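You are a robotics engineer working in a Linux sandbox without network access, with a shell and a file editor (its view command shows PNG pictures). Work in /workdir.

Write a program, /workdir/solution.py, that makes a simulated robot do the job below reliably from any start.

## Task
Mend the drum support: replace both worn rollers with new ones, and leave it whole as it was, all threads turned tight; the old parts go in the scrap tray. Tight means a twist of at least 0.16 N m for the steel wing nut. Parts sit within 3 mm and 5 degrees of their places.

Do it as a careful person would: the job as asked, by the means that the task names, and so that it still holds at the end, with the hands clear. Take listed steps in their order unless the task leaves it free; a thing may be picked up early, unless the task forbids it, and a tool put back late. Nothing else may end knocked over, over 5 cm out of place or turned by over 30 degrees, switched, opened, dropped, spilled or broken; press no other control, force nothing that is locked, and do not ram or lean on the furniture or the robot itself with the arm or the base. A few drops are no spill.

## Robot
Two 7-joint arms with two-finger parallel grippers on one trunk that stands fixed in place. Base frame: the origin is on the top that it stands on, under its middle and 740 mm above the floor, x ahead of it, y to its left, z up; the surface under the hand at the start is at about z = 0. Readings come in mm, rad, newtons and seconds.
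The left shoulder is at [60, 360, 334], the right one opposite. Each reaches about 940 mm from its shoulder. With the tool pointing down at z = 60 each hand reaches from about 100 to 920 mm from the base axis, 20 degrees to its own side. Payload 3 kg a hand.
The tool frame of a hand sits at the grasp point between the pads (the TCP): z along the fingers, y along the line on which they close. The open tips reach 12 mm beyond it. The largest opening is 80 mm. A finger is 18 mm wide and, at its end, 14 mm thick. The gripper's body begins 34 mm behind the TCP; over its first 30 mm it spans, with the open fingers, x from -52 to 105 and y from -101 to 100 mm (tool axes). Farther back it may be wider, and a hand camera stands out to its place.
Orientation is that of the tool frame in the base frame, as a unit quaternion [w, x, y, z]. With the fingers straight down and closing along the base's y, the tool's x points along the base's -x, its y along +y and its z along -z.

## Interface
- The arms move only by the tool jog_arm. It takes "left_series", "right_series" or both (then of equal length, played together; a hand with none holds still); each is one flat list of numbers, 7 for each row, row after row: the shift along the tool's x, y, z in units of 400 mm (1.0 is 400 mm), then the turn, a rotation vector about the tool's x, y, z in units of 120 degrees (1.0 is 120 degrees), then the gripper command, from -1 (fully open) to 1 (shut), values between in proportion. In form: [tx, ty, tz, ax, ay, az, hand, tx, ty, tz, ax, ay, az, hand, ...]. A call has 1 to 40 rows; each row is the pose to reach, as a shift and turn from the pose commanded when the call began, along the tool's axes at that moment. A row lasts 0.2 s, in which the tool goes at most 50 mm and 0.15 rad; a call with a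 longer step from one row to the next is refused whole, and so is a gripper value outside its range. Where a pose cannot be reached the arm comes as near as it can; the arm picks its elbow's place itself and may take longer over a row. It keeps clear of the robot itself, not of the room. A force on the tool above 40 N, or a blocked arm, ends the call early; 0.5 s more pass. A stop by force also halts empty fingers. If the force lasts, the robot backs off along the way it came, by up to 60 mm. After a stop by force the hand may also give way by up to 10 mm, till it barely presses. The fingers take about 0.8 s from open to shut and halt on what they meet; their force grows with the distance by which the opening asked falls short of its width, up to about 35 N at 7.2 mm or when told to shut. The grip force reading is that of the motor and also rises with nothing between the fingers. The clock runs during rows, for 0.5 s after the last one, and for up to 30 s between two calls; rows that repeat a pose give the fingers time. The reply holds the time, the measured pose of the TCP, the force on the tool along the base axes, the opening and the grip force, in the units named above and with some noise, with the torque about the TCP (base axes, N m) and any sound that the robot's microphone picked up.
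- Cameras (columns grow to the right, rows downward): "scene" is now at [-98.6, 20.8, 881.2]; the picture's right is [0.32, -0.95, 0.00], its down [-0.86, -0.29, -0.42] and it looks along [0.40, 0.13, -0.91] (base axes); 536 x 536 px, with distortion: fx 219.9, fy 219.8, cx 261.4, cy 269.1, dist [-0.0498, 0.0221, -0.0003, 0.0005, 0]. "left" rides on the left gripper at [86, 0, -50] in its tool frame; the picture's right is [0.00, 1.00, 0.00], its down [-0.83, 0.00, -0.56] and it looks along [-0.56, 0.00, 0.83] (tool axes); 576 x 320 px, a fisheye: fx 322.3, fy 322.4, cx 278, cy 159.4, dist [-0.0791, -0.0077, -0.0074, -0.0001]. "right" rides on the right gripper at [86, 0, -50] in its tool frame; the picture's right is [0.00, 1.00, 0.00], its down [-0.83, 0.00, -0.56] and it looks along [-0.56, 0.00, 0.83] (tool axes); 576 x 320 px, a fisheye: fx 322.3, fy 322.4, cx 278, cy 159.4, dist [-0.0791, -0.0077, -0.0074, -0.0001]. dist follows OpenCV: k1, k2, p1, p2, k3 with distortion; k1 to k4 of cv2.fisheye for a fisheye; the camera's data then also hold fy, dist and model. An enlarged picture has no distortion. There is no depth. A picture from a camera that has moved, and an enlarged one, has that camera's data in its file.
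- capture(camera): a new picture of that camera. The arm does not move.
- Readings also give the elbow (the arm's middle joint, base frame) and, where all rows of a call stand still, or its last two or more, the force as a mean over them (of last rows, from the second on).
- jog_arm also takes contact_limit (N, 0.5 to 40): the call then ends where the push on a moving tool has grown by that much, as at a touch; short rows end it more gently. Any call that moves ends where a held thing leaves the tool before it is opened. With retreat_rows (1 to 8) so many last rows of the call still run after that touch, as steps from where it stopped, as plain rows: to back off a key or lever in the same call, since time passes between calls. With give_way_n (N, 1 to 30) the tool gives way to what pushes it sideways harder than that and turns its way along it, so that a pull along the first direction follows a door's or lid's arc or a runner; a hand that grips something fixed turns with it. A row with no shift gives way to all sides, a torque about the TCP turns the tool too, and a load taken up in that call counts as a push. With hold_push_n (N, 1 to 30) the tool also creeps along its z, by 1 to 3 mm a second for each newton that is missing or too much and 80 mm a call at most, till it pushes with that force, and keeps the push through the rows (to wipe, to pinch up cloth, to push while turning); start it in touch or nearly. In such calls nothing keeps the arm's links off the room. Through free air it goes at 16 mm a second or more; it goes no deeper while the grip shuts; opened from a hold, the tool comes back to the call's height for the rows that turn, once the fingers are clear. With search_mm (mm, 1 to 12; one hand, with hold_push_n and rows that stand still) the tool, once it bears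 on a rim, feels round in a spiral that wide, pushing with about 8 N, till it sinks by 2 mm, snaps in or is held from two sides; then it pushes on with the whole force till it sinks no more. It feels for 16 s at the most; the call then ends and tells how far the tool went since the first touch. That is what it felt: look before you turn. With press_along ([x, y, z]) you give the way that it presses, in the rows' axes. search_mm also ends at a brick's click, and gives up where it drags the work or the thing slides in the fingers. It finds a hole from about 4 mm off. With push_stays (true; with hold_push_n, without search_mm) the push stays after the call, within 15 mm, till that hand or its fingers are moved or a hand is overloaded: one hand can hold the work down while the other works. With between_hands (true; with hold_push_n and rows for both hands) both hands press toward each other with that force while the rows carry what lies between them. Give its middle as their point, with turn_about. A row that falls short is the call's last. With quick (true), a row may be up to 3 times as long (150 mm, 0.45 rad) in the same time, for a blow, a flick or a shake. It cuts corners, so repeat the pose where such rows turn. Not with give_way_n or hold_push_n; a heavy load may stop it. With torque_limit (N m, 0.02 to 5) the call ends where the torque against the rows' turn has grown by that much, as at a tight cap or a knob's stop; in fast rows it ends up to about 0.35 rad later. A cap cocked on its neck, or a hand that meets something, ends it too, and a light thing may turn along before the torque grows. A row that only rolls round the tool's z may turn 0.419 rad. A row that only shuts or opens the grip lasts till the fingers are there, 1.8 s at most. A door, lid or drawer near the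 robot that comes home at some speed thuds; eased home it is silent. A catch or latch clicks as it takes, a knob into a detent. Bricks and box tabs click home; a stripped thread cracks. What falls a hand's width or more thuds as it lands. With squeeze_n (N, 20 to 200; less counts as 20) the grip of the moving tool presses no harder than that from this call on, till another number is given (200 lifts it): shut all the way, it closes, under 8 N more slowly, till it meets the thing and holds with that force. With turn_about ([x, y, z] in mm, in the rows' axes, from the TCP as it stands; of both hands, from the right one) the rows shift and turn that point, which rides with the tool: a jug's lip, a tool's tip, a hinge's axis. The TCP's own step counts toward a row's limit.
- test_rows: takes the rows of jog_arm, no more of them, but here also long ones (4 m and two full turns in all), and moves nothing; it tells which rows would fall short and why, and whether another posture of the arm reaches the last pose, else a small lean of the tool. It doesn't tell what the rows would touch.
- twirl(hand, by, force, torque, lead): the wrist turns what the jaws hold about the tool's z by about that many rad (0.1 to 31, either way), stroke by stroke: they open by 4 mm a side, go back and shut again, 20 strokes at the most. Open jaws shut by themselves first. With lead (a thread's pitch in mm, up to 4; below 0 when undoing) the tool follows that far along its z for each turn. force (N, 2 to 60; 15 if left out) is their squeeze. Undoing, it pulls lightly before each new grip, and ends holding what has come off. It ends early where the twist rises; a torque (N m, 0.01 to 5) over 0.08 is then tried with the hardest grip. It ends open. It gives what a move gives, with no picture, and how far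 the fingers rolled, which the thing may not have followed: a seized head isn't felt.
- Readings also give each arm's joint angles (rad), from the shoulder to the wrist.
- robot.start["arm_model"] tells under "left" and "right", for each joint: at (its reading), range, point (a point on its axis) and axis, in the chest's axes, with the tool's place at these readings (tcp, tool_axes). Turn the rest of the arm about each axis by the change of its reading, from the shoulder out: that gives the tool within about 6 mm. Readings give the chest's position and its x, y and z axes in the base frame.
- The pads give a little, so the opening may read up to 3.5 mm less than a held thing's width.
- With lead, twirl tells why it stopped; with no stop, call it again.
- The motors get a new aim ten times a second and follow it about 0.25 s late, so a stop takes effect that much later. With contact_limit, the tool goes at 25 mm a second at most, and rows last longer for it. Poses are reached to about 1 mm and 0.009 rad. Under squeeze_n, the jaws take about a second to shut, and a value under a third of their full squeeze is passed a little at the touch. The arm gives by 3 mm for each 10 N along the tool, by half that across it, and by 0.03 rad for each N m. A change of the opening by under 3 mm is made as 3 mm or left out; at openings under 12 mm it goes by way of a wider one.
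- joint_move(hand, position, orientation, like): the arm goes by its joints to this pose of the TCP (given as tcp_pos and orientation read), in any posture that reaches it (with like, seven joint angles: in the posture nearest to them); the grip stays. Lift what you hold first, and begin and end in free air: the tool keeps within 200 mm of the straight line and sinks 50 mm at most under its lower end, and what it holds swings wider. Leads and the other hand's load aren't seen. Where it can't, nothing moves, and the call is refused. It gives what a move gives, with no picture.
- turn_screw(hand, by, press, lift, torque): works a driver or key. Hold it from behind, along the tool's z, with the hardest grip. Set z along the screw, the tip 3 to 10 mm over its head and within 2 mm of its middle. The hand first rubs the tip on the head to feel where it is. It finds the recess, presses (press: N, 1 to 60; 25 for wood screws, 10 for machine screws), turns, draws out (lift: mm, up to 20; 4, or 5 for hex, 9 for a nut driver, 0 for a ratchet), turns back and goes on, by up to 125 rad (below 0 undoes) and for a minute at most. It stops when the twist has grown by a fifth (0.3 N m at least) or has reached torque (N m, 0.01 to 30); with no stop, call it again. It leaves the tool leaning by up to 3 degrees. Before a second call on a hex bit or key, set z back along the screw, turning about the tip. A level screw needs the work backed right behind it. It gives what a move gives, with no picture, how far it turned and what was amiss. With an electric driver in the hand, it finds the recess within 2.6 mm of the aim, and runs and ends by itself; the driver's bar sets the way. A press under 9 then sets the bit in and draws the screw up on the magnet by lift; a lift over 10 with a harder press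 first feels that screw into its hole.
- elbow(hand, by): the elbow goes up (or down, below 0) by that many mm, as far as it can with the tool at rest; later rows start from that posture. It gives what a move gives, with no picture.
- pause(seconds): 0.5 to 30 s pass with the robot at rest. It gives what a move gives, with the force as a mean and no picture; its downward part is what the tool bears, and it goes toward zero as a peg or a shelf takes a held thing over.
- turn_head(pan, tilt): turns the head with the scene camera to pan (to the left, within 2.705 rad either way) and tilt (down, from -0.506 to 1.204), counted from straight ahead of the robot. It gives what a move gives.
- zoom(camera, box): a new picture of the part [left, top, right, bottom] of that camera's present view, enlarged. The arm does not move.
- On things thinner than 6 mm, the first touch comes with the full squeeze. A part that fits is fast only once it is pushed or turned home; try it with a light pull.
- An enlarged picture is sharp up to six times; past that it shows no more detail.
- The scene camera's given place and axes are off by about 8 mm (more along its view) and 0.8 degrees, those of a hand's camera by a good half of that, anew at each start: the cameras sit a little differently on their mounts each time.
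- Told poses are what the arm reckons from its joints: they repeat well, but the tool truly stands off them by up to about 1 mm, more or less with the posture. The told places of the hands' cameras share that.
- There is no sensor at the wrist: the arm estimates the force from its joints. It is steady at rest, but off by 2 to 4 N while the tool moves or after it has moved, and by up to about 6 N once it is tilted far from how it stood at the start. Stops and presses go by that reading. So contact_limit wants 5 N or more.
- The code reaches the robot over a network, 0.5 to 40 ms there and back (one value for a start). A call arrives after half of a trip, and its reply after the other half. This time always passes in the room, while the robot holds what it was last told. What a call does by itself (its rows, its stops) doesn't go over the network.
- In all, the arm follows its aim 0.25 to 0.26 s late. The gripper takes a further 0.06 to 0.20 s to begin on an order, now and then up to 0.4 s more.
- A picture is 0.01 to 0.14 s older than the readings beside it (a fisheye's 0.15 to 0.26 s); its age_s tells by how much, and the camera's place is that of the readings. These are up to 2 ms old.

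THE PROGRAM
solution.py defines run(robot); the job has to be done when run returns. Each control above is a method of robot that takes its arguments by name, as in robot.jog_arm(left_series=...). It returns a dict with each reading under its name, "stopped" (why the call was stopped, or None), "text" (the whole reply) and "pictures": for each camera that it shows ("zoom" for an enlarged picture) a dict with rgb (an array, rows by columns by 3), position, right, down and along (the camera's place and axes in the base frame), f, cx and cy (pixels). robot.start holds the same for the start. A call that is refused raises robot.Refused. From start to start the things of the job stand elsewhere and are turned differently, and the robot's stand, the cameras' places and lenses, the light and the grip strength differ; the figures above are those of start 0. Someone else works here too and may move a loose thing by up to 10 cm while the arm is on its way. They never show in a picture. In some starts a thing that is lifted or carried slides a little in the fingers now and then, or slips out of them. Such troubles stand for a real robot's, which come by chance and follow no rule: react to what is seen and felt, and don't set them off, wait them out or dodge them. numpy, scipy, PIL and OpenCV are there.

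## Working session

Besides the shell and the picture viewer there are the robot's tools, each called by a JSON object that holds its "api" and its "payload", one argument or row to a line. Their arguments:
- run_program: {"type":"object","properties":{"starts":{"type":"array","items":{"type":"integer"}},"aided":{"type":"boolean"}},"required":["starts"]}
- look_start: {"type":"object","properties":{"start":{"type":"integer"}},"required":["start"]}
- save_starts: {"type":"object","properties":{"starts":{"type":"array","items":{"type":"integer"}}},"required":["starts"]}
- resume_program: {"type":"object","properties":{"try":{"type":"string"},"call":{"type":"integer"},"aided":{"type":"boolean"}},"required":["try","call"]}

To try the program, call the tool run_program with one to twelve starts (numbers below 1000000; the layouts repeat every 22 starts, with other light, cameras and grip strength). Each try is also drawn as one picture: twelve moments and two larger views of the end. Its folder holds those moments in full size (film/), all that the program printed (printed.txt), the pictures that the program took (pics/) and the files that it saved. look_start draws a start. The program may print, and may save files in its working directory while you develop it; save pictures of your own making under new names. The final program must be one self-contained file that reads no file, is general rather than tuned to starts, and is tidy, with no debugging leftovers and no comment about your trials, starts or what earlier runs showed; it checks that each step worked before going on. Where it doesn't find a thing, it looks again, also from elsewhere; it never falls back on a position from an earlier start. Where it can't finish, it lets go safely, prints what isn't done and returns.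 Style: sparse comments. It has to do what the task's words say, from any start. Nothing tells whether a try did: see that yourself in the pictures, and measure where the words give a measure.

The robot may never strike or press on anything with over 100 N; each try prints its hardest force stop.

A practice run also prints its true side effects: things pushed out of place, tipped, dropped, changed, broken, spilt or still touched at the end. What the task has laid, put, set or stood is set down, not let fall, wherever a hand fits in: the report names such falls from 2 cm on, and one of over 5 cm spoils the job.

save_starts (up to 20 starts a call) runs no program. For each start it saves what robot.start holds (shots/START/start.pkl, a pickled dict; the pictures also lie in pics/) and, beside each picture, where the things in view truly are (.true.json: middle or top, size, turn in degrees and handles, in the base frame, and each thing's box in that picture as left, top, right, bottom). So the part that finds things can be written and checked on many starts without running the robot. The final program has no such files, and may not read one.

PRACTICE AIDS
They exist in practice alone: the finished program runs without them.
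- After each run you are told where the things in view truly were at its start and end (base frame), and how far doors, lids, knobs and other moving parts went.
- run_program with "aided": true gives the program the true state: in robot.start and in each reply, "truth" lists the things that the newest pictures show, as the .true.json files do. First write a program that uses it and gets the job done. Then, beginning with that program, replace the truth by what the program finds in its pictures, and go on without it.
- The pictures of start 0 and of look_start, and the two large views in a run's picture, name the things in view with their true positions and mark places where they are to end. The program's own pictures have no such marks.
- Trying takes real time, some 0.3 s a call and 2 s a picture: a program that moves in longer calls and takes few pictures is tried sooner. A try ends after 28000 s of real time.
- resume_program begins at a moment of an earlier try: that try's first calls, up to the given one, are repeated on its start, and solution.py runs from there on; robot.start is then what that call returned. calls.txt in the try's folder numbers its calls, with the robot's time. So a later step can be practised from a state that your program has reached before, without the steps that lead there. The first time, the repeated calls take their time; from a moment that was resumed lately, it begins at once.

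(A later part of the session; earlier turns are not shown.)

```bash
cd /workdir && cat src/a_core.py src/b_arms.py
```

```text
"""Mend the drum support: swap its two worn rollers for new ones and put it together again.

Lengths are in mm and angles in rad, in the base frame. A hand's pose is (x, y, z, yaw, lean):
the hand camera looks along yaw, and with lean the hand's body tips that way.
"""
import copy
import math
from collections import namedtuple
from contextlib import suppress
from functools import partial

import cv2
import numpy as np
from scipy.optimize import least_squares
from scipy.spatial.transform import Rotation

PI = math.pi
UP = np.array([0.0, 0.0, 1.0])
HALF_SPAN = 90.0
PLATE_TOP = 18.0
STUD_TOP = 96.7
THREAD_PITCH = 1.5
CRUISE = 135.0
FLAT = PI / 8  # between a nut's wings and the flats of its hub
LEANS = (-0.35, 0.8)  # as far as the hand can lean just above the table


class Trouble(Exception):
    """The job cannot go on."""


class Setback(Trouble):
    """A step failed in a way that another attempt may mend."""


def wrap(angle, period=2 * PI):
    return (angle + period / 2) % period - period / 2


def unit(vectors):
    return vectors / (np.linalg.norm(vectors, axis=-1, keepdims=True) + 1e-12)


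def heading(yaw):
    yaw = np.asarray(yaw, float)
    return np.stack([np.cos(yaw), np.sin(yaw), np.zeros_like(yaw)], -1)


def spin(yaw):
    return np.stack([heading(yaw), heading(np.asarray(yaw) + PI / 2), np.broadcast_to(UP, heading(yaw).shape)], -1)


def rotation(vector):
    return Rotation.from_rotvec(vector).as_matrix()


def tool_axes(pose):
    pose = np.asarray(pose, float)
    ahead, side = heading(pose[..., 3]), heading(pose[..., 3] + PI / 2)
    c, s = np.cos(pose[..., 4:5]), np.sin(pose[..., 4:5])
    return np.stack([s * UP - c * ahead, side, -s * ahead - c * UP], -1)


def at_height(pose, z):
    pose = np.array(pose, float)
    pose[..., 2] = z
    return pose


def hover(pose):
    """Where the hand waits before it goes down to the pose."""
    z = np.asarray(pose)[..., 2]
    return at_height(pose, np.where(z < CRUISE, np.maximum(CRUISE, z + 38), z))


def flat_distance(a, b):
    return np.linalg.norm(np.asarray(a)[..., :2] - np.asarray(b)[..., :2], axis=-1)


def stride(a, b, step, turn):
    return max(np.linalg.norm(b[:3] - a[:3]) / step, np.linalg.norm(b[3:] - a[3:]) / turn)


def between(a, b, step, turn):
    count = max(1, math.ceil(stride(a, b, step, turn) - 1e-6))
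    return a + (b - a) * np.linspace(0, 1, count + 1)[1:, None]


def grid(*axes):
    return np.stack(np.meshgrid(*axes, indexing="ij"), -1).reshape(-1, len(axes))


def span(limit, step):
    return np.arange(-(limit // step), limit // step + 1) * float(step)


# ---------------------------------------------------------------- solids, as distance functions

def prism(centre, z0, z1, half=(0.0, 0.0), yaw=0.0, radius=0.0):
    """An upright box, grown sideways by radius."""
    c, s = math.cos(yaw), math.sin(yaw)

    def distance(points):
        x, y, z = points[..., 0] - centre[0], points[..., 1] - centre[1], points[..., 2]
        x, y = np.abs(c * x + s * y) - half[0], np.abs(c * y - s * x) - half[1]
        return corner(corner(x, y) - radius, np.maximum(z - z1, z0 - z))
    return distance


def corner(a, b):
    return np.sqrt(np.maximum(a, 0) ** 2 + np.maximum(b, 0) ** 2) + np.minimum(np.maximum(a, b), 0)


def tube(inner, outer, z0, z1):
    def distance(points):
        r, z = np.sqrt(points[..., 0] ** 2 + points[..., 1] ** 2), points[..., 2]
        return corner(np.maximum(inner - r, r - outer), np.maximum(z0 - z, z - z1))
    return distance


def rod(a, b, radius):
    a, b = np.array(a, float), np.array(b, float)

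    def distance(points):
        t = np.clip((points - a) @ (b - a) / max((b - a) @ (b - a), 1e-9), 0, 1)
        return np.linalg.norm(points - a - t[..., None] * (b - a), axis=-1) - radius
    return distance


def union(*solids):
    return lambda points: np.min([solid(points) for solid in solids], 0)


def placed(solid, place, axes=np.eye(3)):
    place, axes = np.array(place, float), np.array(axes)
    return lambda points: solid((points - place) @ axes)


def clearance(solids, points, radii=0.0):
    """The least gap between the solids and each set of points, up to 100 mm."""
    gap = np.full(points.shape[:-2], 100.0)
    if points.size:
        low, high = points.reshape(-1, 3).min(0), points.reshape(-1, 3).max(0)
        for solid in solids:
            if solid((low + high) / 2) < np.linalg.norm(high - low) / 2 + radii + 100:
                gap = np.minimum(gap, solid(points).min(-1) - radii)
    return gap


def unblocked(solid, points, eye, steps):
    return solid(points[..., None, :] + unit(eye - points)[..., None, :] * steps[:, None]).min(-1) > -0.25


def shell(x, y, z, step):
    """Points on the surface of a box."""
    axes = [np.linspace(lo, hi, math.ceil((hi - lo) / step) + 1) for lo, hi in (x, y, z)]
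    points = grid(*axes)
    return points[((points == points.min(0)) | (points == points.max(0))).any(1)]


# The boxes of the hand's body and camera in the tool's frame, each with how coarsely it may be sampled.
HAND_BOXES = [((-19, 19), (-101, 101), (-50, -34), 1), ((-26, 26), (-102, 102), (-95, -65), 2.5),
              ((-36, 36), (-105, 105), (-160, -95), 2.5), ((-52, -26), (-17, 17), (-90, -44), 1),
              ((74, 110), (-14, 14), (-88, -46), 1.5), ((30, 74), (-14, 14), (-90, -74), 2)]
HAND_BODY = union(*(prism((sum(x) / 2, 0), *z, (np.ptp(x) / 2, y[1])) for x, y, z, _ in HAND_BOXES))


def hand_points(opening, step):
    """Points on the hand, in the tool's frame, for one opening or for each of several."""
    finger = np.vstack([shell((-9, 9), (0, 14), (-8, 12), step * 0.7),
                        shell((-10, 10), (9, 20), (-18, -18), step),
                        shell((-10, 10), (13, 27), (-34, -28), step)])
    points = np.vstack([finger, finger * (1, -1, 1), *(shell(x, y, z, step * coarse) for x, y, z, coarse in HAND_BOXES)])
    travel = np.zeros_like(points)
    travel[:2 * len(finger), 1] = np.repeat([0.5, -0.5], len(finger))
    return points + np.multiply.outer(opening, travel)


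def hand_solid(opening):
    """What of the hand stands in its own camera's way."""
    h = opening / 2
    side = union(prism((0, h + 8), -9, 12.5, (9.5, 8)), prism((0, h + 17), -36, -9, (11, 12)),
                 prism((0, 0), -70, -33, (20, 102)))
    return lambda points: side(np.where((False, True, False), np.abs(points), points))


def trunk_solids():
    solids = [prism((0, 0), 0, 55, radius=50), prism((20, 0), 45, 98, (52, 30)),
              prism((-70, 0), 0, 200, (65, 40)), rod((-15, 0, 90), (-100, 0, 850), 34)]
    for y in (-360, 360):
        solids += [prism((30, y), 0, 30, (105, 100)), prism((60, y), 0, 400, radius=75)]
    return solids


# ---------------------------------------------------------------- shapes

class Shape:
    """A thing in its own frame: its solid, and the edges that it shows, as points with tangents."""

    def __init__(self, solid, lines, walls=(), step=2.0):
        """lines are chains of corners; walls are upright cylinders, each (radius, z0, z1)."""
        self.solid, self.lines, self.walls = solid, lines, walls
        points, tangents = [], []
        for line in lines:
            sides = np.diff(line, axis=0)
            run = np.concatenate([[0], np.linalg.norm(sides, axis=1).cumsum()])
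            count = max(1, round(run[-1] / step))
            marks = (np.arange(count) + 0.5) * run[-1] / count
            side = np.searchsorted(run, marks) - 1
            tangents.append(unit(sides)[side])
            points.append(line[side] + tangents[-1] * (marks - run[side])[:, None])
        self.points = np.vstack(points)
        self.flanks = np.array([(radius, z, side) for radius, z0, z1 in walls for side in (-1, 1)
                                for z in np.arange(z0 + step / 2, z1, step)]).reshape(-1, 3)
        self.tangents = np.vstack([*tangents, np.tile(UP, (len(self.flanks), 1))])
        self.middle = UP * (self.points[:, 2].min() + self.points[:, 2].max()) / 2
        self.radius = np.linalg.norm(self.points - self.middle, axis=1).max()
        self.steps = np.geomspace(1, 1.5 * np.ptp(self.points[:, 2]) + 5, 12 + int(self.radius / 6))

    def core(self):
        """Points inside the outer half of the solid."""
        points = np.random.default_rng(0).uniform(self.points.min(0), self.points.max(0), (1500, 3))
        points = points[self.solid(points) < -1]
        return points[np.argsort(-np.hypot(points[:, 0], points[:, 1]))[:len(points) // 2]][::3]

    def edges(self, eyes):
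        """For each place of the eye: the edge points, and which of them the shape itself does not hide."""
        radius, z, side = self.flanks.T
        away = np.maximum(np.hypot(eyes[:, :1], eyes[:, 1:2]), 1e-6)
        angles = np.arctan2(eyes[:, 1:2], eyes[:, :1]) + side * np.arccos(np.minimum(radius / away, 1))
        points = np.concatenate([np.tile(self.points, (len(eyes), 1, 1)),
                                 heading(angles) * radius[:, None] + UP * z[:, None]], 1)
        return points, unblocked(self.solid, points, eyes[:, None], self.steps)


def rings(radii, heights):
    return [heading(np.linspace(0, 2 * PI, 61)) * radius + UP * z for radius in radii for z in heights]


def rectangles(x, y, heights, rounding=0.01):
    angles = (np.arange(4)[:, None] + np.linspace(0.001, 0.999, 5)).ravel()[np.r_[:20, 0]] * PI / 2
    line = heading(angles) * rounding + np.sign(heading(angles)) * (x - rounding, y - rounding, 0)
    return [line + UP * z for z in heights]


def nut_shape():
    profile = np.array([(9, 3.2), (14.8, 5.5), (20.5, 11), (21.4, 19), (18.4, 22), (13.2, 21.1), (9.6, 11.1), (7.3, 4.4), (9, 3.2)])
    outward = unit(np.diff(profile, axis=0)[:, ::-1] * (1, -1))

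    def wings(points):
        flat = np.stack([np.abs(points[..., 0]), points[..., 2]], -1)
        return corner((flat @ outward.T - (profile[1:] * outward).sum(1)).max(-1), np.abs(points[..., 1]) - 1.9)
    faces = [np.insert(profile * (x, 1), 1, y, 1) for x in (-1, 1) for y in (-1.9, 1.9)]
    return Shape(union(tube(5.3, 11, 0, 10.3), wings), rings((5.3, 11), (0, 10.3)) + faces, [(11, 0, 10.3)])


def bar_shape():
    holes = [ring + (x, 0, 0) for ring in rings([7], (0, 5)) for x in (-HALF_SPAN, HALF_SPAN)]
    rib = [np.array([(-38.5, y, 5), (-38.5, y, 20), (38.5, y, 20), (38.5, y, 5)]) for y in (-3, 3)]
    solid = union(prism((0, 0), 0, 5, (112, 14)), prism((0, 0), 0, 20, (38.5, 3)))
    return Shape(solid, rectangles(112, 14, (0, 5)) + rectangles(38.5, 3, [5]) + holes + rib, step=3)


def roller_shape():
    solid = union(tube(21.4, 29, 5, 25), tube(6.7, 29, 9, 21), tube(6.7, 13, 0, 30))
    return Shape(solid, rings((21.4, 29), (5, 25)) + rings((6.7, 13), (0, 30)), [(29, 5, 25)], step=3)


def sleeve_shape():
    return Shape(tube(6.6, 10.5, 0, 18), rings((6.6, 10.5), (0, 18)), [(10.5, 0, 18)], step=1.5)


# grip: height of the TCP over the part's foot; seat: height of that foot on the support.
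Kind = namedtuple("Kind", "name shape tint reach height grip width opening lean seat round")
NUT = Kind("wing nut", nut_shape(), "steel", 22.0, 22.0, 14.5, 19.7, 48.0, 0.0, 81.0, False)
BAR = Kind("tie bar", bar_shape(), "blue", 113.0, 20.0, 19.0, 5.8, 24.0, 0.0, 76.0, False)
SLEEVE = Kind("sleeve", sleeve_shape(), "brass", 10.5, 18.0, 15.0, 20.3, 42.0, 0.0, 58.0, True)
WORN = Kind("worn roller", roller_shape(), "brown", 29.0, 30.0, 23.0, 57.4, 74.0, math.radians(38), 28.0, True)
NEW = WORN._replace(name="new roller", tint="black")


def upright(kind):
    return kind._replace(lean=0.0) if kind.lean else kind


def stack_shape():
    """One end of the whole support, about its post, with x pointing outward."""
    layers = [(kind.shape, UP * kind.seat - (HALF_SPAN * (kind is BAR), 0, 0)) for kind in (WORN, SLEEVE, BAR, NUT)]
    lines = [line + place for shape, place in layers for line in shape.lines] + rings([4], [STUD_TOP])
    walls = [(radius, z0 + place[2], z1 + place[2]) for shape, place in layers for radius, z0, z1 in shape.walls]
    solid = union(tube(-9, 5, 0, STUD_TOP), *(placed(shape.solid, place) for shape, place in layers))
    stack = Shape(solid, lines, walls, step=3)
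    near = np.concatenate([stack.points[:, 0] > -50, np.ones(len(stack.flanks), bool)])
    stack.points, stack.tangents, stack.radius = stack.points[near[:len(stack.points)]], stack.tangents[near], 62.0
    return stack


# ---------------------------------------------------------------- things

class Part:
    def __init__(self, kind, place, yaw=0.0, post=None):
        """place is the middle of its foot; post is where it sits on the support, if it does."""
        self.kind, self.post, self.lost, self.done = kind, post, False, False
        self.stand(place, yaw)

    def stand(self, place, yaw):
        self.place, self.axes = np.array(place, float), spin(yaw)

    def lay(self, place, axes):
        """Take that pose, or the one that looks the same and is nearer to upright and to the old yaw."""
        if self.kind.round and axes[2, 2] < 0:
            place, axes = place + axes[:, 2] * self.kind.height, axes * (1, -1, -1)
        if axes[:, 0] @ self.axes[:, 0] < 0:
            axes = axes * (-1, -1, 1)
        self.place, self.axes = np.array(place, float), axes

    @property
    def yaw(self):
        return math.atan2(self.axes[1, 0], self.axes[0, 0])

    @property
    def standing(self):
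        return self.axes[2, 2] > math.cos(0.04 if self.kind is BAR else 0.12)

    @property
    def crest(self):
        """The direction that a lean of the hand can turn upright; the bar can only be levelled along its length."""
        return unit(UP - self.axes[:, 0] * self.axes[2, 0]) if self.kind is BAR else self.axes[:, 2]

    @property
    def centre(self):
        return self.place + self.axes @ self.kind.shape.middle

    def solid(self):
        return placed(self.kind.shape.solid, self.place, self.axes)

    def points(self):
        return self.place + self.kind.shape.points @ self.axes.T


class Support:
    def __init__(self, centre, yaw):
        """The idler pulley lies to the left of yaw."""
        self.centre, self.yaw = np.array([centre[0], centre[1], 0.0]), yaw

    def post(self, index):
        """Posts are 0 and 1; 0.5 is the middle between them."""
        return self.centre + heading(self.yaw) * HALF_SPAN * (2 * index - 1)

    def tips(self):
        """Points on the axes of the posts, which are thin enough to pass between the points of the hand."""
        return np.array([self.post(i) + UP * (STUD_TOP - depth) for i in (0, 1) for depth in (4, 14, 24, 34)])

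    def solids(self):
        side = heading(self.yaw + PI / 2)
        return [prism(self.centre + 17 * side, 0, PLATE_TOP, (130, 55), self.yaw),
                prism(self.centre + 17 * side, 0, 7, (152, 12), self.yaw),
                prism(self.centre + 45 * side, 26, 48, radius=22), prism(self.centre + 45 * side, 0, 59, radius=11),
                prism(self.post(0), 0, STUD_TOP, radius=5), prism(self.post(1), 0, STUD_TOP, radius=5)]


class Tray:
    FLOOR, RIM = 4.0, 35.0
    SHAPE = Shape(prism((0, 0), 0, 1), rectangles(88, 58, [RIM], 14) + rectangles(82.5, 52.5, [RIM], 9), step=4)

    def __init__(self, centre, yaw):
        self.centre, self.yaw = np.array([centre[0], centre[1], 0.0]), yaw

    def solid(self):
        outer = prism(self.centre, 0, self.RIM, (76, 46), self.yaw, 12)
        inner = prism(self.centre, -99, 999, (72, 42), self.yaw, 6)
        return lambda points: np.maximum(outer(points), -inner(points))

    def holds(self, place):
        return bool((np.abs((place - self.centre) @ spin(self.yaw)) < (70, 40, self.RIM)).all())


class Leaflet:
    WIDTH, DEPTH, HEIGHT, SLOPE = 420.0, 193.0, 265.0, math.radians(28)

    def __init__(self, foot, yaw):
        """foot is the middle of the sheet's lower edge; the sheet leans back to the left of yaw."""
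        self.foot, self.yaw = np.array([foot[0], foot[1], 0.0]), yaw

    def points(self):
        sheet = on_sheet(np.linspace(-215, 215, 12), np.linspace(0, 300, 8))
        return self.foot + np.vstack([sheet, grid([-210, 210], [self.DEPTH], [0])]) @ spin(self.yaw).T

    def solid(self):
        back = heading(self.yaw + PI / 2)
        box = prism(self.foot + back * self.DEPTH / 2, 0, self.HEIGHT, (self.WIDTH / 2, self.DEPTH / 2), self.yaw, 10)
        front = UP * math.sin(self.SLOPE) - back * math.cos(self.SLOPE)
        return lambda points: np.maximum(box(points), (points - self.foot) @ front - 10)


def on_sheet(across, up):
    """Points of the leaflet's sheet, in the leaflet's frame."""
    return grid(across, up) @ [(1, 0, 0), (0, math.sin(Leaflet.SLOPE), math.cos(Leaflet.SLOPE))]


# ---------------------------------------------------------------- arms

class Chain:
    """Kinematics of one arm, for many poses at once."""

    def __init__(self, model, chest):
        self.rest, self.limits = np.array(model["at"]), np.array(model["range"])
        self.pivots = np.array(model["point"]) + chest
        self.axes = np.array(model["axis"]) / np.linalg.norm(model["axis"], axis=1)[:, None]
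        self.tcp, self.tool = np.array(model["tcp"]) + chest, np.array(model["tool_axes"]).T
        self.shoulder = self.pivots[0]
        self.senses = np.sign(self.axes[[0, 6], 2])

    def forward(self, joints):
        turn, shift = np.tile(np.eye(3), (len(joints), 1, 1)), np.zeros((len(joints), 3))
        pivots, axes = [], []
        for i, (pivot, axis) in enumerate(zip(self.pivots, self.axes)):
            pivots.append(turn @ pivot + shift)
            axes.append(turn @ axis)
            k = np.cross(np.eye(3), axis)
            angle = (joints[:, i] - self.rest[i])[:, None, None]
            turn = turn @ (np.eye(3) + np.sin(angle) * k + (1 - np.cos(angle)) * (k @ k))
            shift = pivots[-1] - turn @ pivot
        return turn @ self.tcp + shift, turn @ self.tool, np.stack(pivots, 1), np.stack(axes, 1)

    def azimuth(self, points):
        return np.arctan2(points[..., 1] - self.shoulder[1], points[..., 0] - self.shoulder[0])

    def yaw_of(self, joints):
        return joints[[0, 6]] @ self.senses

    def joints_for(self, poses):
        """Joint angles with the elbow upright, and which of the poses they do reach."""
        goal, axes = poses[:, :3], tool_axes(poses)
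        azimuth = self.azimuth(goal - 200 * axes[..., 2])
        joints = np.tile([0.0, 0.3, 0.0, 2.2, 0.0, 0.6, 0.0], (len(poses), 1))
        joints[:, 0], joints[:, 6] = azimuth * self.senses[0], (poses[:, 3] - azimuth) * self.senses[1]
        free = [0, 1, 3, 4, 5, 6]
        for _ in range(14):
            tcp, tool, pivots, hinges = self.forward(joints)
            twist = np.cross(tool.swapaxes(1, 2), axes.swapaxes(1, 2)).sum(1) / 2
            error = np.hstack([(goal - tcp) / 300, twist])
            reached = np.abs(error).max(1) < 0.003
            if reached.all():
                break
            jacobian = np.concatenate([np.cross(hinges, tcp[:, None] - pivots) / 300, hinges], 2)[:, free]
            step = np.linalg.solve(jacobian @ jacobian.swapaxes(1, 2) + 1e-3 * np.eye(6), jacobian @ error[..., None])
            joints[:, free] += step[..., 0] / np.maximum(1, np.abs(step).max(1) / 0.5)
        return joints, reached

    def solve(self, poses):
        """For each pose, the room left in the tightest joint and the middles of balls that cover the links."""
        joints, reached = self.joints_for(poses)
        room = np.minimum(joints - self.limits[:, 0], self.limits[:, 1] - joints)
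        room[:, 3] = np.minimum(2 * room[:, 3], joints[:, 3] - 0.85)
        return np.where(reached, room.min(1), -1.0), self.balls(joints)

    def balls(self, joints):
        tcp, tool, pivots, hinges = self.forward(joints)
        forearm = pivots[:, 3, None] + (pivots[:, 4] - pivots[:, 3])[:, None] * np.linspace(0, 1, 7)[:, None]
        across = 68 * hinges[:, 5, None]
        neck = tcp[:, None] - tool[:, None, :, 2] * np.array([150, 195, 235])[:, None]
        return np.concatenate([forearm, forearm[:, 4:] + across, forearm[:, 4:] - across, neck], 1)


class Arm:
    def __init__(self, robot, name):
        self.robot, self.name = robot, name
        self.chain = Chain(robot.start["arm_model"][name], np.array(robot.start["chest position"]))
        self.load, self.load_place, self.load_axes = None, np.zeros(3), np.eye(3)
        self.support, self.parked = None, False  # the support is where this arm's own camera found it
        self.read(robot.start)
        self.resync()
        self.opening = self.width

    def read(self, reply):
        w, x, y, z = reply[self.name + "_orientation"]
        self.tcp = np.array(reply[self.name + "_tcp_pos"], float)
        self.axes = Rotation.from_quat([x, y, z, w]).as_matrix()
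        self.joints = np.array(reply[self.name + "_joint angles"], float)
        self.width = reply[self.name + "_gripper_width"]
        self.stopped = reply.get("stopped")

    def resync(self):
        """Take the measured pose for the commanded one, as the robot does after a stop."""
        near = self.chain.yaw_of(self.joints)
        yaw = near + wrap(math.atan2(self.axes[1, 1], self.axes[0, 1]) - PI / 2 - near)
        self.pose = np.array([*self.tcp, yaw, math.asin(self.axes[2, 0])])
        self.aim, self.aim_axes = self.tcp.copy(), self.axes.copy()

    def trim(self):
        """In free air, draw the reckoned command toward the readings."""
        error = self.tcp - self.aim
        self.aim += error * (1.0 if np.linalg.norm(error) > 1.8 else 0.3)
        twist = Rotation.from_matrix(self.axes @ self.aim_axes.T).as_rotvec()
        gain = 1.0 if np.linalg.norm(twist) > 0.025 else 0.25
        self.aim_axes = Rotation.from_rotvec(twist * gain).as_matrix() @ self.aim_axes

    def series(self, poses, openings):
        shifts = (poses[:, :3] - self.aim) @ self.aim_axes / 400
        turns = Rotation.from_matrix(self.aim_axes.T @ tool_axes(poses)).as_rotvec()
        for before, turn in zip(turns, turns[1:]):
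            if np.linalg.norm(turn - before) > PI:
                turn *= 1 - 2 * PI / np.linalg.norm(turn)
        grips = np.clip(1 - np.broadcast_to(openings, len(poses)) / 40, -1, 1)
        return {self.name + "_series": np.column_stack([shifts, turns / (2 * PI / 3), grips]).ravel().tolist()}

    def play(self, poses, openings, **options):
        """One jog through the poses. True if it ran to its end."""
        poses = np.array(poses, float)
        self.opening = float(np.ravel(openings)[-1])
        try:
            reply = self.robot.jog_arm(**self.series(poses, openings), **options)
        except self.robot.Refused as refusal:
            raise Setback(f"the {self.name} arm refused a move: {refusal}") from None
        self.read(reply)
        if "out of reach" in reply["text"]:
            self.resync()
            raise Setback(f"the {self.name} arm fell short of a pose")
        if self.stopped and "on the row's line" in self.stopped:
            way = poses[-1, :3] - self.aim
            self.aim = self.aim + way * ((self.tcp - self.aim) @ way) / max(way @ way, 1e-9)
            self.pose = np.array([*self.aim, *poses[-1, 3:]])
            self.aim_axes = tool_axes(self.pose)
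        elif self.stopped or "hold_push_n" in options:
            self.resync()
        else:
            self.pose, self.aim, self.aim_axes = poses[-1], poses[-1, :3].copy(), tool_axes(poses[-1])
        if self.load and self.opening == 0 and self.width < 2.5:
            part, self.load = self.load, None
            part.place, part.post, part.lost = self.tcp * (1, 1, 0), None, True
            raise Setback(f"the {part.kind.name} slipped out of the {self.name} hand")
        return not self.stopped

    def move(self, *goals, opening=None, step=35.0, turn=0.12, rest=0, **options):
        """Go through the goals on straight lines. True if nothing stopped the hand."""
        stops = [self.pose, *(np.array(goal, float) for goal in goals)]
        rows = np.vstack([between(a, b, step, turn) for a, b in zip(stops, stops[1:])] + [stops[-1]] * rest)
        while len(rows):
            wide = np.linalg.norm(rows[:40, 3:] - self.pose[3:], axis=1) > 3.0
            count = wide.argmax() if wide.any() else len(wide)
            if not self.play(rows[:count], self.opening if opening is None else opening, **options):
                return False
            rows = rows[count:]
        return True

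    def grip(self, opening):
        self.move(self.pose, opening=opening)

    def attach(self, part):
        self.load = part
        self.load_place, self.load_axes = (part.place - self.aim) @ self.aim_axes, self.aim_axes.T @ part.axes

    def carried(self, pose):
        """The place and axes of the load with the hand at that pose."""
        axes = tool_axes(pose)
        return pose[:3] + axes @ self.load_place, axes @ self.load_axes

    def load_points(self):
        """In the tool's frame."""
        return self.load_place + self.load.kind.shape.points @ self.load_axes.T

    def feel_down(self, z, step=2.0, limit=5.0):
        """Lower the hand to z. True if it touched something on the way."""
        return not self.move(at_height(self.pose, z), step=step, contact_limit=limit)

    def in_reach(self, goals):
        stops = [self.pose, *goals]
        rows = np.vstack([between(a, b, 150, 1.0) for a, b in zip(stops, stops[1:])])[:40]
        try:
            text = self.robot.test_rows(**self.series(rows, self.opening))["text"]
        except self.robot.Refused:
            return True
        return "fall short" not in text

    def raise_elbow(self):
        if abs(self.joints[2]) > 0.3:
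            try:
                self.read(self.robot.elbow(hand=self.name, by=200))
            except self.robot.Refused:
                return
            self.trim()

    def solids(self):
        tcp, tool, pivots, _ = (value[0] for value in self.chain.forward(self.joints[None]))
        return [rod(pivots[0], pivots[0], 135), rod(pivots[0], pivots[3], 80), rod(pivots[3], pivots[4], 70),
                rod(tcp - 200 * tool[:, 2], tcp - 70 * tool[:, 2], 110)]
```

```bash
cd /workdir && cat src/b_plan.py
```

```text
# ---------------------------------------------------------------- planning

class OutOfReach(Setback):
    """This arm has no clear way to the pose."""


class Room:
    """What is known of the table, and the ways for the arms among the things on it."""

    def __init__(self, arms):
        self.arms = arms
        self.support = self.tray = self.leaflet = None
        self.parts, self.trunk = [], trunk_solids()
        self.ground = np.zeros((0, 4))  # x, y, bare radius, distance from the table's edge
        self.snags = {arm: [] for arm in arms}  # poses that the hand was stopped short of
        self.random = np.random.default_rng(0)

    def other(self, arm):
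        return self.arms[1 - self.arms.index(arm)]

    def mounted(self):
        return [part for part in self.parts if part.post is not None]

    def resting(self, ignore=()):
        """The parts that are at a known place."""
        return [part for part in self.parts if not (part.lost or part in ignore or part in [arm.load for arm in self.arms])]

    def solids(self, ignore=()):
        things = [*self.resting(ignore), self.tray, self.leaflet]
        return self.support.solids() + [thing.solid() for thing in things if thing and thing not in ignore]

    def move_tray(self, tray):
        for part in self.parts:
            if self.tray.holds(part.centre):
                part.place = tray.centre + spin(wrap(tray.yaw - self.tray.yaw, PI)) @ (part.place - self.tray.centre)
        self.tray = tray

    def check(self, arm, poses, body, solids, partner=()):
        """Joint room and least gap for each pose."""
        room, balls = arm.chain.solve(poses)
        gap = np.full(len(poses), -99.0)
        live = room > 0
        if live.any():
            tcp, axes, balls = poses[live, None, :3], tool_axes(poses[live]), balls[live]
            points = tcp + (body[live] if body.ndim == 3 else body) @ axes.swapaxes(1, 2)
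            # The robot itself keeps its links off the trunk and the other arm, so those count for less.
            gap[live] = np.min([clearance(solids + self.trunk, points), clearance(solids, balls, 68),
                                clearance([HAND_BODY], (self.support.tips() - tcp) @ axes, 5), clearance(self.trunk, balls, 15),
                                np.maximum(np.minimum(clearance(partner, points), clearance(partner, balls, 68)), 15)], 0)
        return room, gap

    def rank(self, arm, poses, opening, ignore=(), bonus=0.0, need=1.5):
        """The poses that the hand can come down to, best first. Their rows may have further columns."""
        solids = self.solids(ignore)
        room, gap = self.check(arm, poses, hand_points(opening, 9), solids)
        for snag in self.snags[arm]:
            near = (np.abs(poses[:, :5] - snag) < (10, 10, 10, 0.35, 0.2)).all(1)
            gap[near] = np.minimum(gap[near], 5) - 2
        score = np.broadcast_to(bonus, len(poses)) - 1.5 * np.abs(poses[:, 3] - arm.pose[3])
        keep = (room > 0.06) & (gap > need)
        poses, room, gap, score = poses[keep], room[keep], gap[keep], score[keep]
        if not len(poses):
            return poses
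        room_above, gap_above = self.check(arm, hover(poses), hand_points(np.max(opening), 25), solids)
        room = np.minimum(room, room_above)
        score = score + 3 * np.minimum(gap, 8) + 0.5 * np.minimum(gap, 30) + 0.3 * np.minimum(gap_above, 40)
        order = np.argsort(-score - 40 * np.minimum(room, 0.4))
        return poses[order][((room > 0.06) & (gap_above > 8))[order]]

    def way_gap(self, body, stops, ignore=()):
        """The least gap of points that ride with the tool, on the way through the stops."""
        poses = np.vstack([between(a, b, 6, 0.1) for a, b in zip(stops, stops[1:])])
        return clearance(self.solids(ignore), poses[:, None, :3] + body @ tool_axes(poses).swapaxes(1, 2)).min()

    def routes(self, arm, goal):
        """Clear ways from where the hand is to the goal, short ones first."""
        body = hand_points(arm.opening, 30)
        if arm.load:
            body = np.vstack([body, arm.load_points()])
        check = partial(self.check, arm, body=body, solids=self.solids(), partner=self.other(arm).solids())
        start, ends = arm.pose, np.array([arm.pose, goal])
        room, gap = check(ends)
        gap[room <= 0] = 10

        def clear(*goals):
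            stops = [start, *goals]
            poses = np.vstack([between(a, b, 25, 0.2) for a, b in zip(stops, stops[1:])])
            rooms, gaps = check(poses)
            need = (gap - 3 + 0.1 * np.linalg.norm(poses[:, None, :3] - ends[:, :3], axis=2)).min(1)
            tight = ~((rooms > 0.02) & (gaps > np.minimum(need, 25)))
            return not tight[0 if room[0] > 0.02 else min(3, len(poses) - 1):].any()

        if clear(goal):
            yield [goal]
        for spread in (0.5, 1.0, 2.0):
            vias = start + (goal - start) * self.random.random((150, 5))
            vias += self.random.normal(size=(150, 5)) * (110, 110, 70, 0.3, 0) * spread
            vias[:, 2] = np.clip(vias[:, 2], min(start[2], goal[2]), 560)
            rooms, gaps = check(vias)
            vias = vias[(rooms > 0.15) & (gaps > 35)]
            for via in sorted(vias, key=lambda via: stride(start, via, 1, 0.01) + stride(via, goal, 1, 0.01))[:25]:
                if clear(via, goal):
                    yield [via, goal]
        for z in (330, 420):
            high = [at_height(start, max(z, start[2])), at_height(goal, max(z, goal[2])), goal]
            if clear(*high):
                yield high

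    def travel(self, arm, poses, opening=None):
        """Bring the hand over the first of the poses that the robot can reach, and return that pose."""
        if arm.pose[2] < CRUISE - 3:
            arm.move(hover(arm.pose), step=20)
        arm.raise_elbow()
        tried = []
        for pose in poses:
            if len(tried) == 8:
                break
            if any(stride(pose, other, 15, 0.3) < 1 for other in tried):
                continue
            tried.append(pose)
            for _, goals in zip(range(2), self.routes(arm, hover(pose))):
                if arm.in_reach([*goals, pose]):
                    arm.parked = False
                    if not arm.move(*goals, opening=opening, rest=2):
                        raise Setback(f"the {arm.name} arm was stopped on its way: {arm.stopped}")
                    arm.trim()
                    return np.array(pose)
        raise OutOfReach(f"the {arm.name} arm finds no way to its next place")

    def park(self, arm):
        """Lift the hand out of the other's way and out of the head's sight."""
        if arm.parked:
            return
        spots = self.ground[np.abs(flat_distance(self.ground, arm.chain.shoulder) - 385) < 25]
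        apart = np.minimum(flat_distance(spots, self.support.centre), flat_distance(spots, self.other(arm).chain.shoulder))
        azimuth = arm.chain.azimuth(spots)
        order = np.argsort(-apart - 6 * np.minimum(spots[:, 3], 170) + 900 * np.maximum(np.abs(azimuth) - 1, 0))
        poses = np.column_stack([spots[:, :2], np.full(len(spots), 500), azimuth, np.zeros(len(spots))])
        self.travel(arm, poses[order])
        arm.parked = True

    def engage(self, arm):
        self.park(self.other(arm))

    def bare_spots(self, outline, arms):
        """Places on the table that these arms reach and where the outline has room, best first."""
        spots = self.ground[(self.ground[:, 2] > 30) & (self.ground[:, 3] > 90)]
        reach = {arm: np.abs(flat_distance(spots, arm.chain.shoulder) - 525) < 200 for arm in self.arms}
        wanted = np.all([reach[arm] for arm in arms], 0)
        shared = np.all(list(reach.values()), 0)[wanted]
        places = spots[wanted, :3] * (1, 1, 0)
        outlines = places[:, None] + outline
        space = clearance(self.solids() + self.trunk, outlines)
        if self.leaflet:
            space = np.minimum(space, clearance([self.leaflet.solid()], outlines) - 40)
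        score = 5 * np.minimum(space, 60) - flat_distance(places, self.support.centre) - 80 * shared
        chosen = []
        for i in np.argsort(-score):
            if space[i] > 22 and len(chosen) < 30 and all(flat_distance(places[i], place) > 40 for place in chosen):
                under = self.ground[flat_distance(outlines[i, :, None], self.ground).argmin(1)]
                if under[:, 2].min() > 0 and under[:, 3].min() > 45:
                    chosen.append(places[i])
        return chosen


def stances(place, kind, yaws=None):
    """Poses of the hand in which it holds a standing part of that kind with its foot at place."""
    yaws = np.arange(-5.0, 5.0, PI / 24) if yaws is None else np.array(yaws, float)
    points = place + UP * kind.grip + heading(yaws) * (2.0 if kind.lean else 0.0)
    return np.column_stack([points, yaws, np.full(len(yaws), kind.lean)])


def outlooks(point, height, ahead):
    """Poses in which the hand's camera sees the point, best from so far ahead; and how far each is off that."""
    yaw, back, side = grid(np.arange(-5.0, 5.0, PI / 8), [0, 25, 50], [-60, -30, 0, 30, 60]).T
    places = at_height(point, height) - heading(yaw) * (ahead + back)[:, None] - heading(yaw + PI / 2) * side[:, None]
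    return np.column_stack([places, yaw, 0 * yaw]), np.hypot(back, side)


def turns_of(yaws, period):
    """The yaws that equal one of those but for the period."""
    yaws = np.add.outer(wrap(np.array(yaws), period), period * np.arange(-3, 4)).ravel()
    return yaws[np.abs(yaws) < 5.2]


def righting(part, yaw, lean):
    """The lean that brings a held part nearest to upright, and the tilt that is then left."""
    turn = np.arctan2(-heading(yaw) @ part.crest, part.crest[2])
    if part.kind.round:
        turn = min(turn, turn - np.sign(turn) * PI, key=lambda turn: abs(lean + turn - np.clip(lean + turn, *LEANS)))
    end = np.clip(lean + turn, *LEANS)
    return end, abs(lean + turn - end)


def rough_grips(part):
    """Ways to take a part however it lies: rows of pose, opening and merit."""
    kind, axis, points = part.kind, part.crest, part.points()
    if kind is BAR:
        anchors = grid([0, -25, 25], [0], [15 if part.axes[2, 2] > 0.3 else 8])
        yaws = np.array([part.yaw])
    else:
        anchors = grid([0], [0], [6, 15] if kind is NUT else [kind.height / 2])
        yaws = (part.yaw + FLAT if part.standing else math.atan2(axis[1], axis[0])) + np.arange(12) * PI / 12
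    sweep = grid([-7, 0, 7], span(44, 1), [-4, 2, 9])
    solid, floor, rows = part.solid(), max(points[:, 2].min(), 0), []
    for yaw, lean in grid(wrap(np.concatenate([yaws, yaws + PI])), [LEANS[0], 0, 0.3, 0.6, LEANS[1]]):
        axes = tool_axes([0, 0, 0, yaw, lean])
        side = axes[:, 1]
        skew = abs(axis @ side)
        merit = -40 * righting(part, yaw, lean)[1] - 150 * min(skew, 0.3) - 200 * skew * (1 - skew) - 4 * abs(lean)
        if kind is NUT:
            merit -= 20 * max(abs(math.sin(2 * math.acos(min(abs(part.axes[:, 0] @ side), 1)))) - 0.7, 0)
        for anchor, depth in [(anchor, depth) for anchor in anchors for depth in (4, 8)]:
            tcp = part.place + part.axes @ anchor - depth * axes[:, 2]
            tcp[2] = max(tcp[2], floor + 2 + 12 * math.cos(lean) + 9 * abs(math.sin(lean)))
            inside = sweep[solid(tcp + sweep @ axes.T) < 0.3, 1]
            if len(inside) > 8:
                width = np.ptp(inside) + 1
                short = 0 if kind is BAR else np.ptp(points @ side) - width
                for spare in (18, 8):
                    rows += [(*(tcp + side * (inside.min() + inside.max()) / 2), each, lean, min(width + spare, 80),
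                              merit - 2 * min(short, 8) - 2 * depth - 0.1 * abs(anchor[0])) for each in turns_of([yaw], 2 * PI)]
    return np.array(rows).reshape(-1, 7)
```

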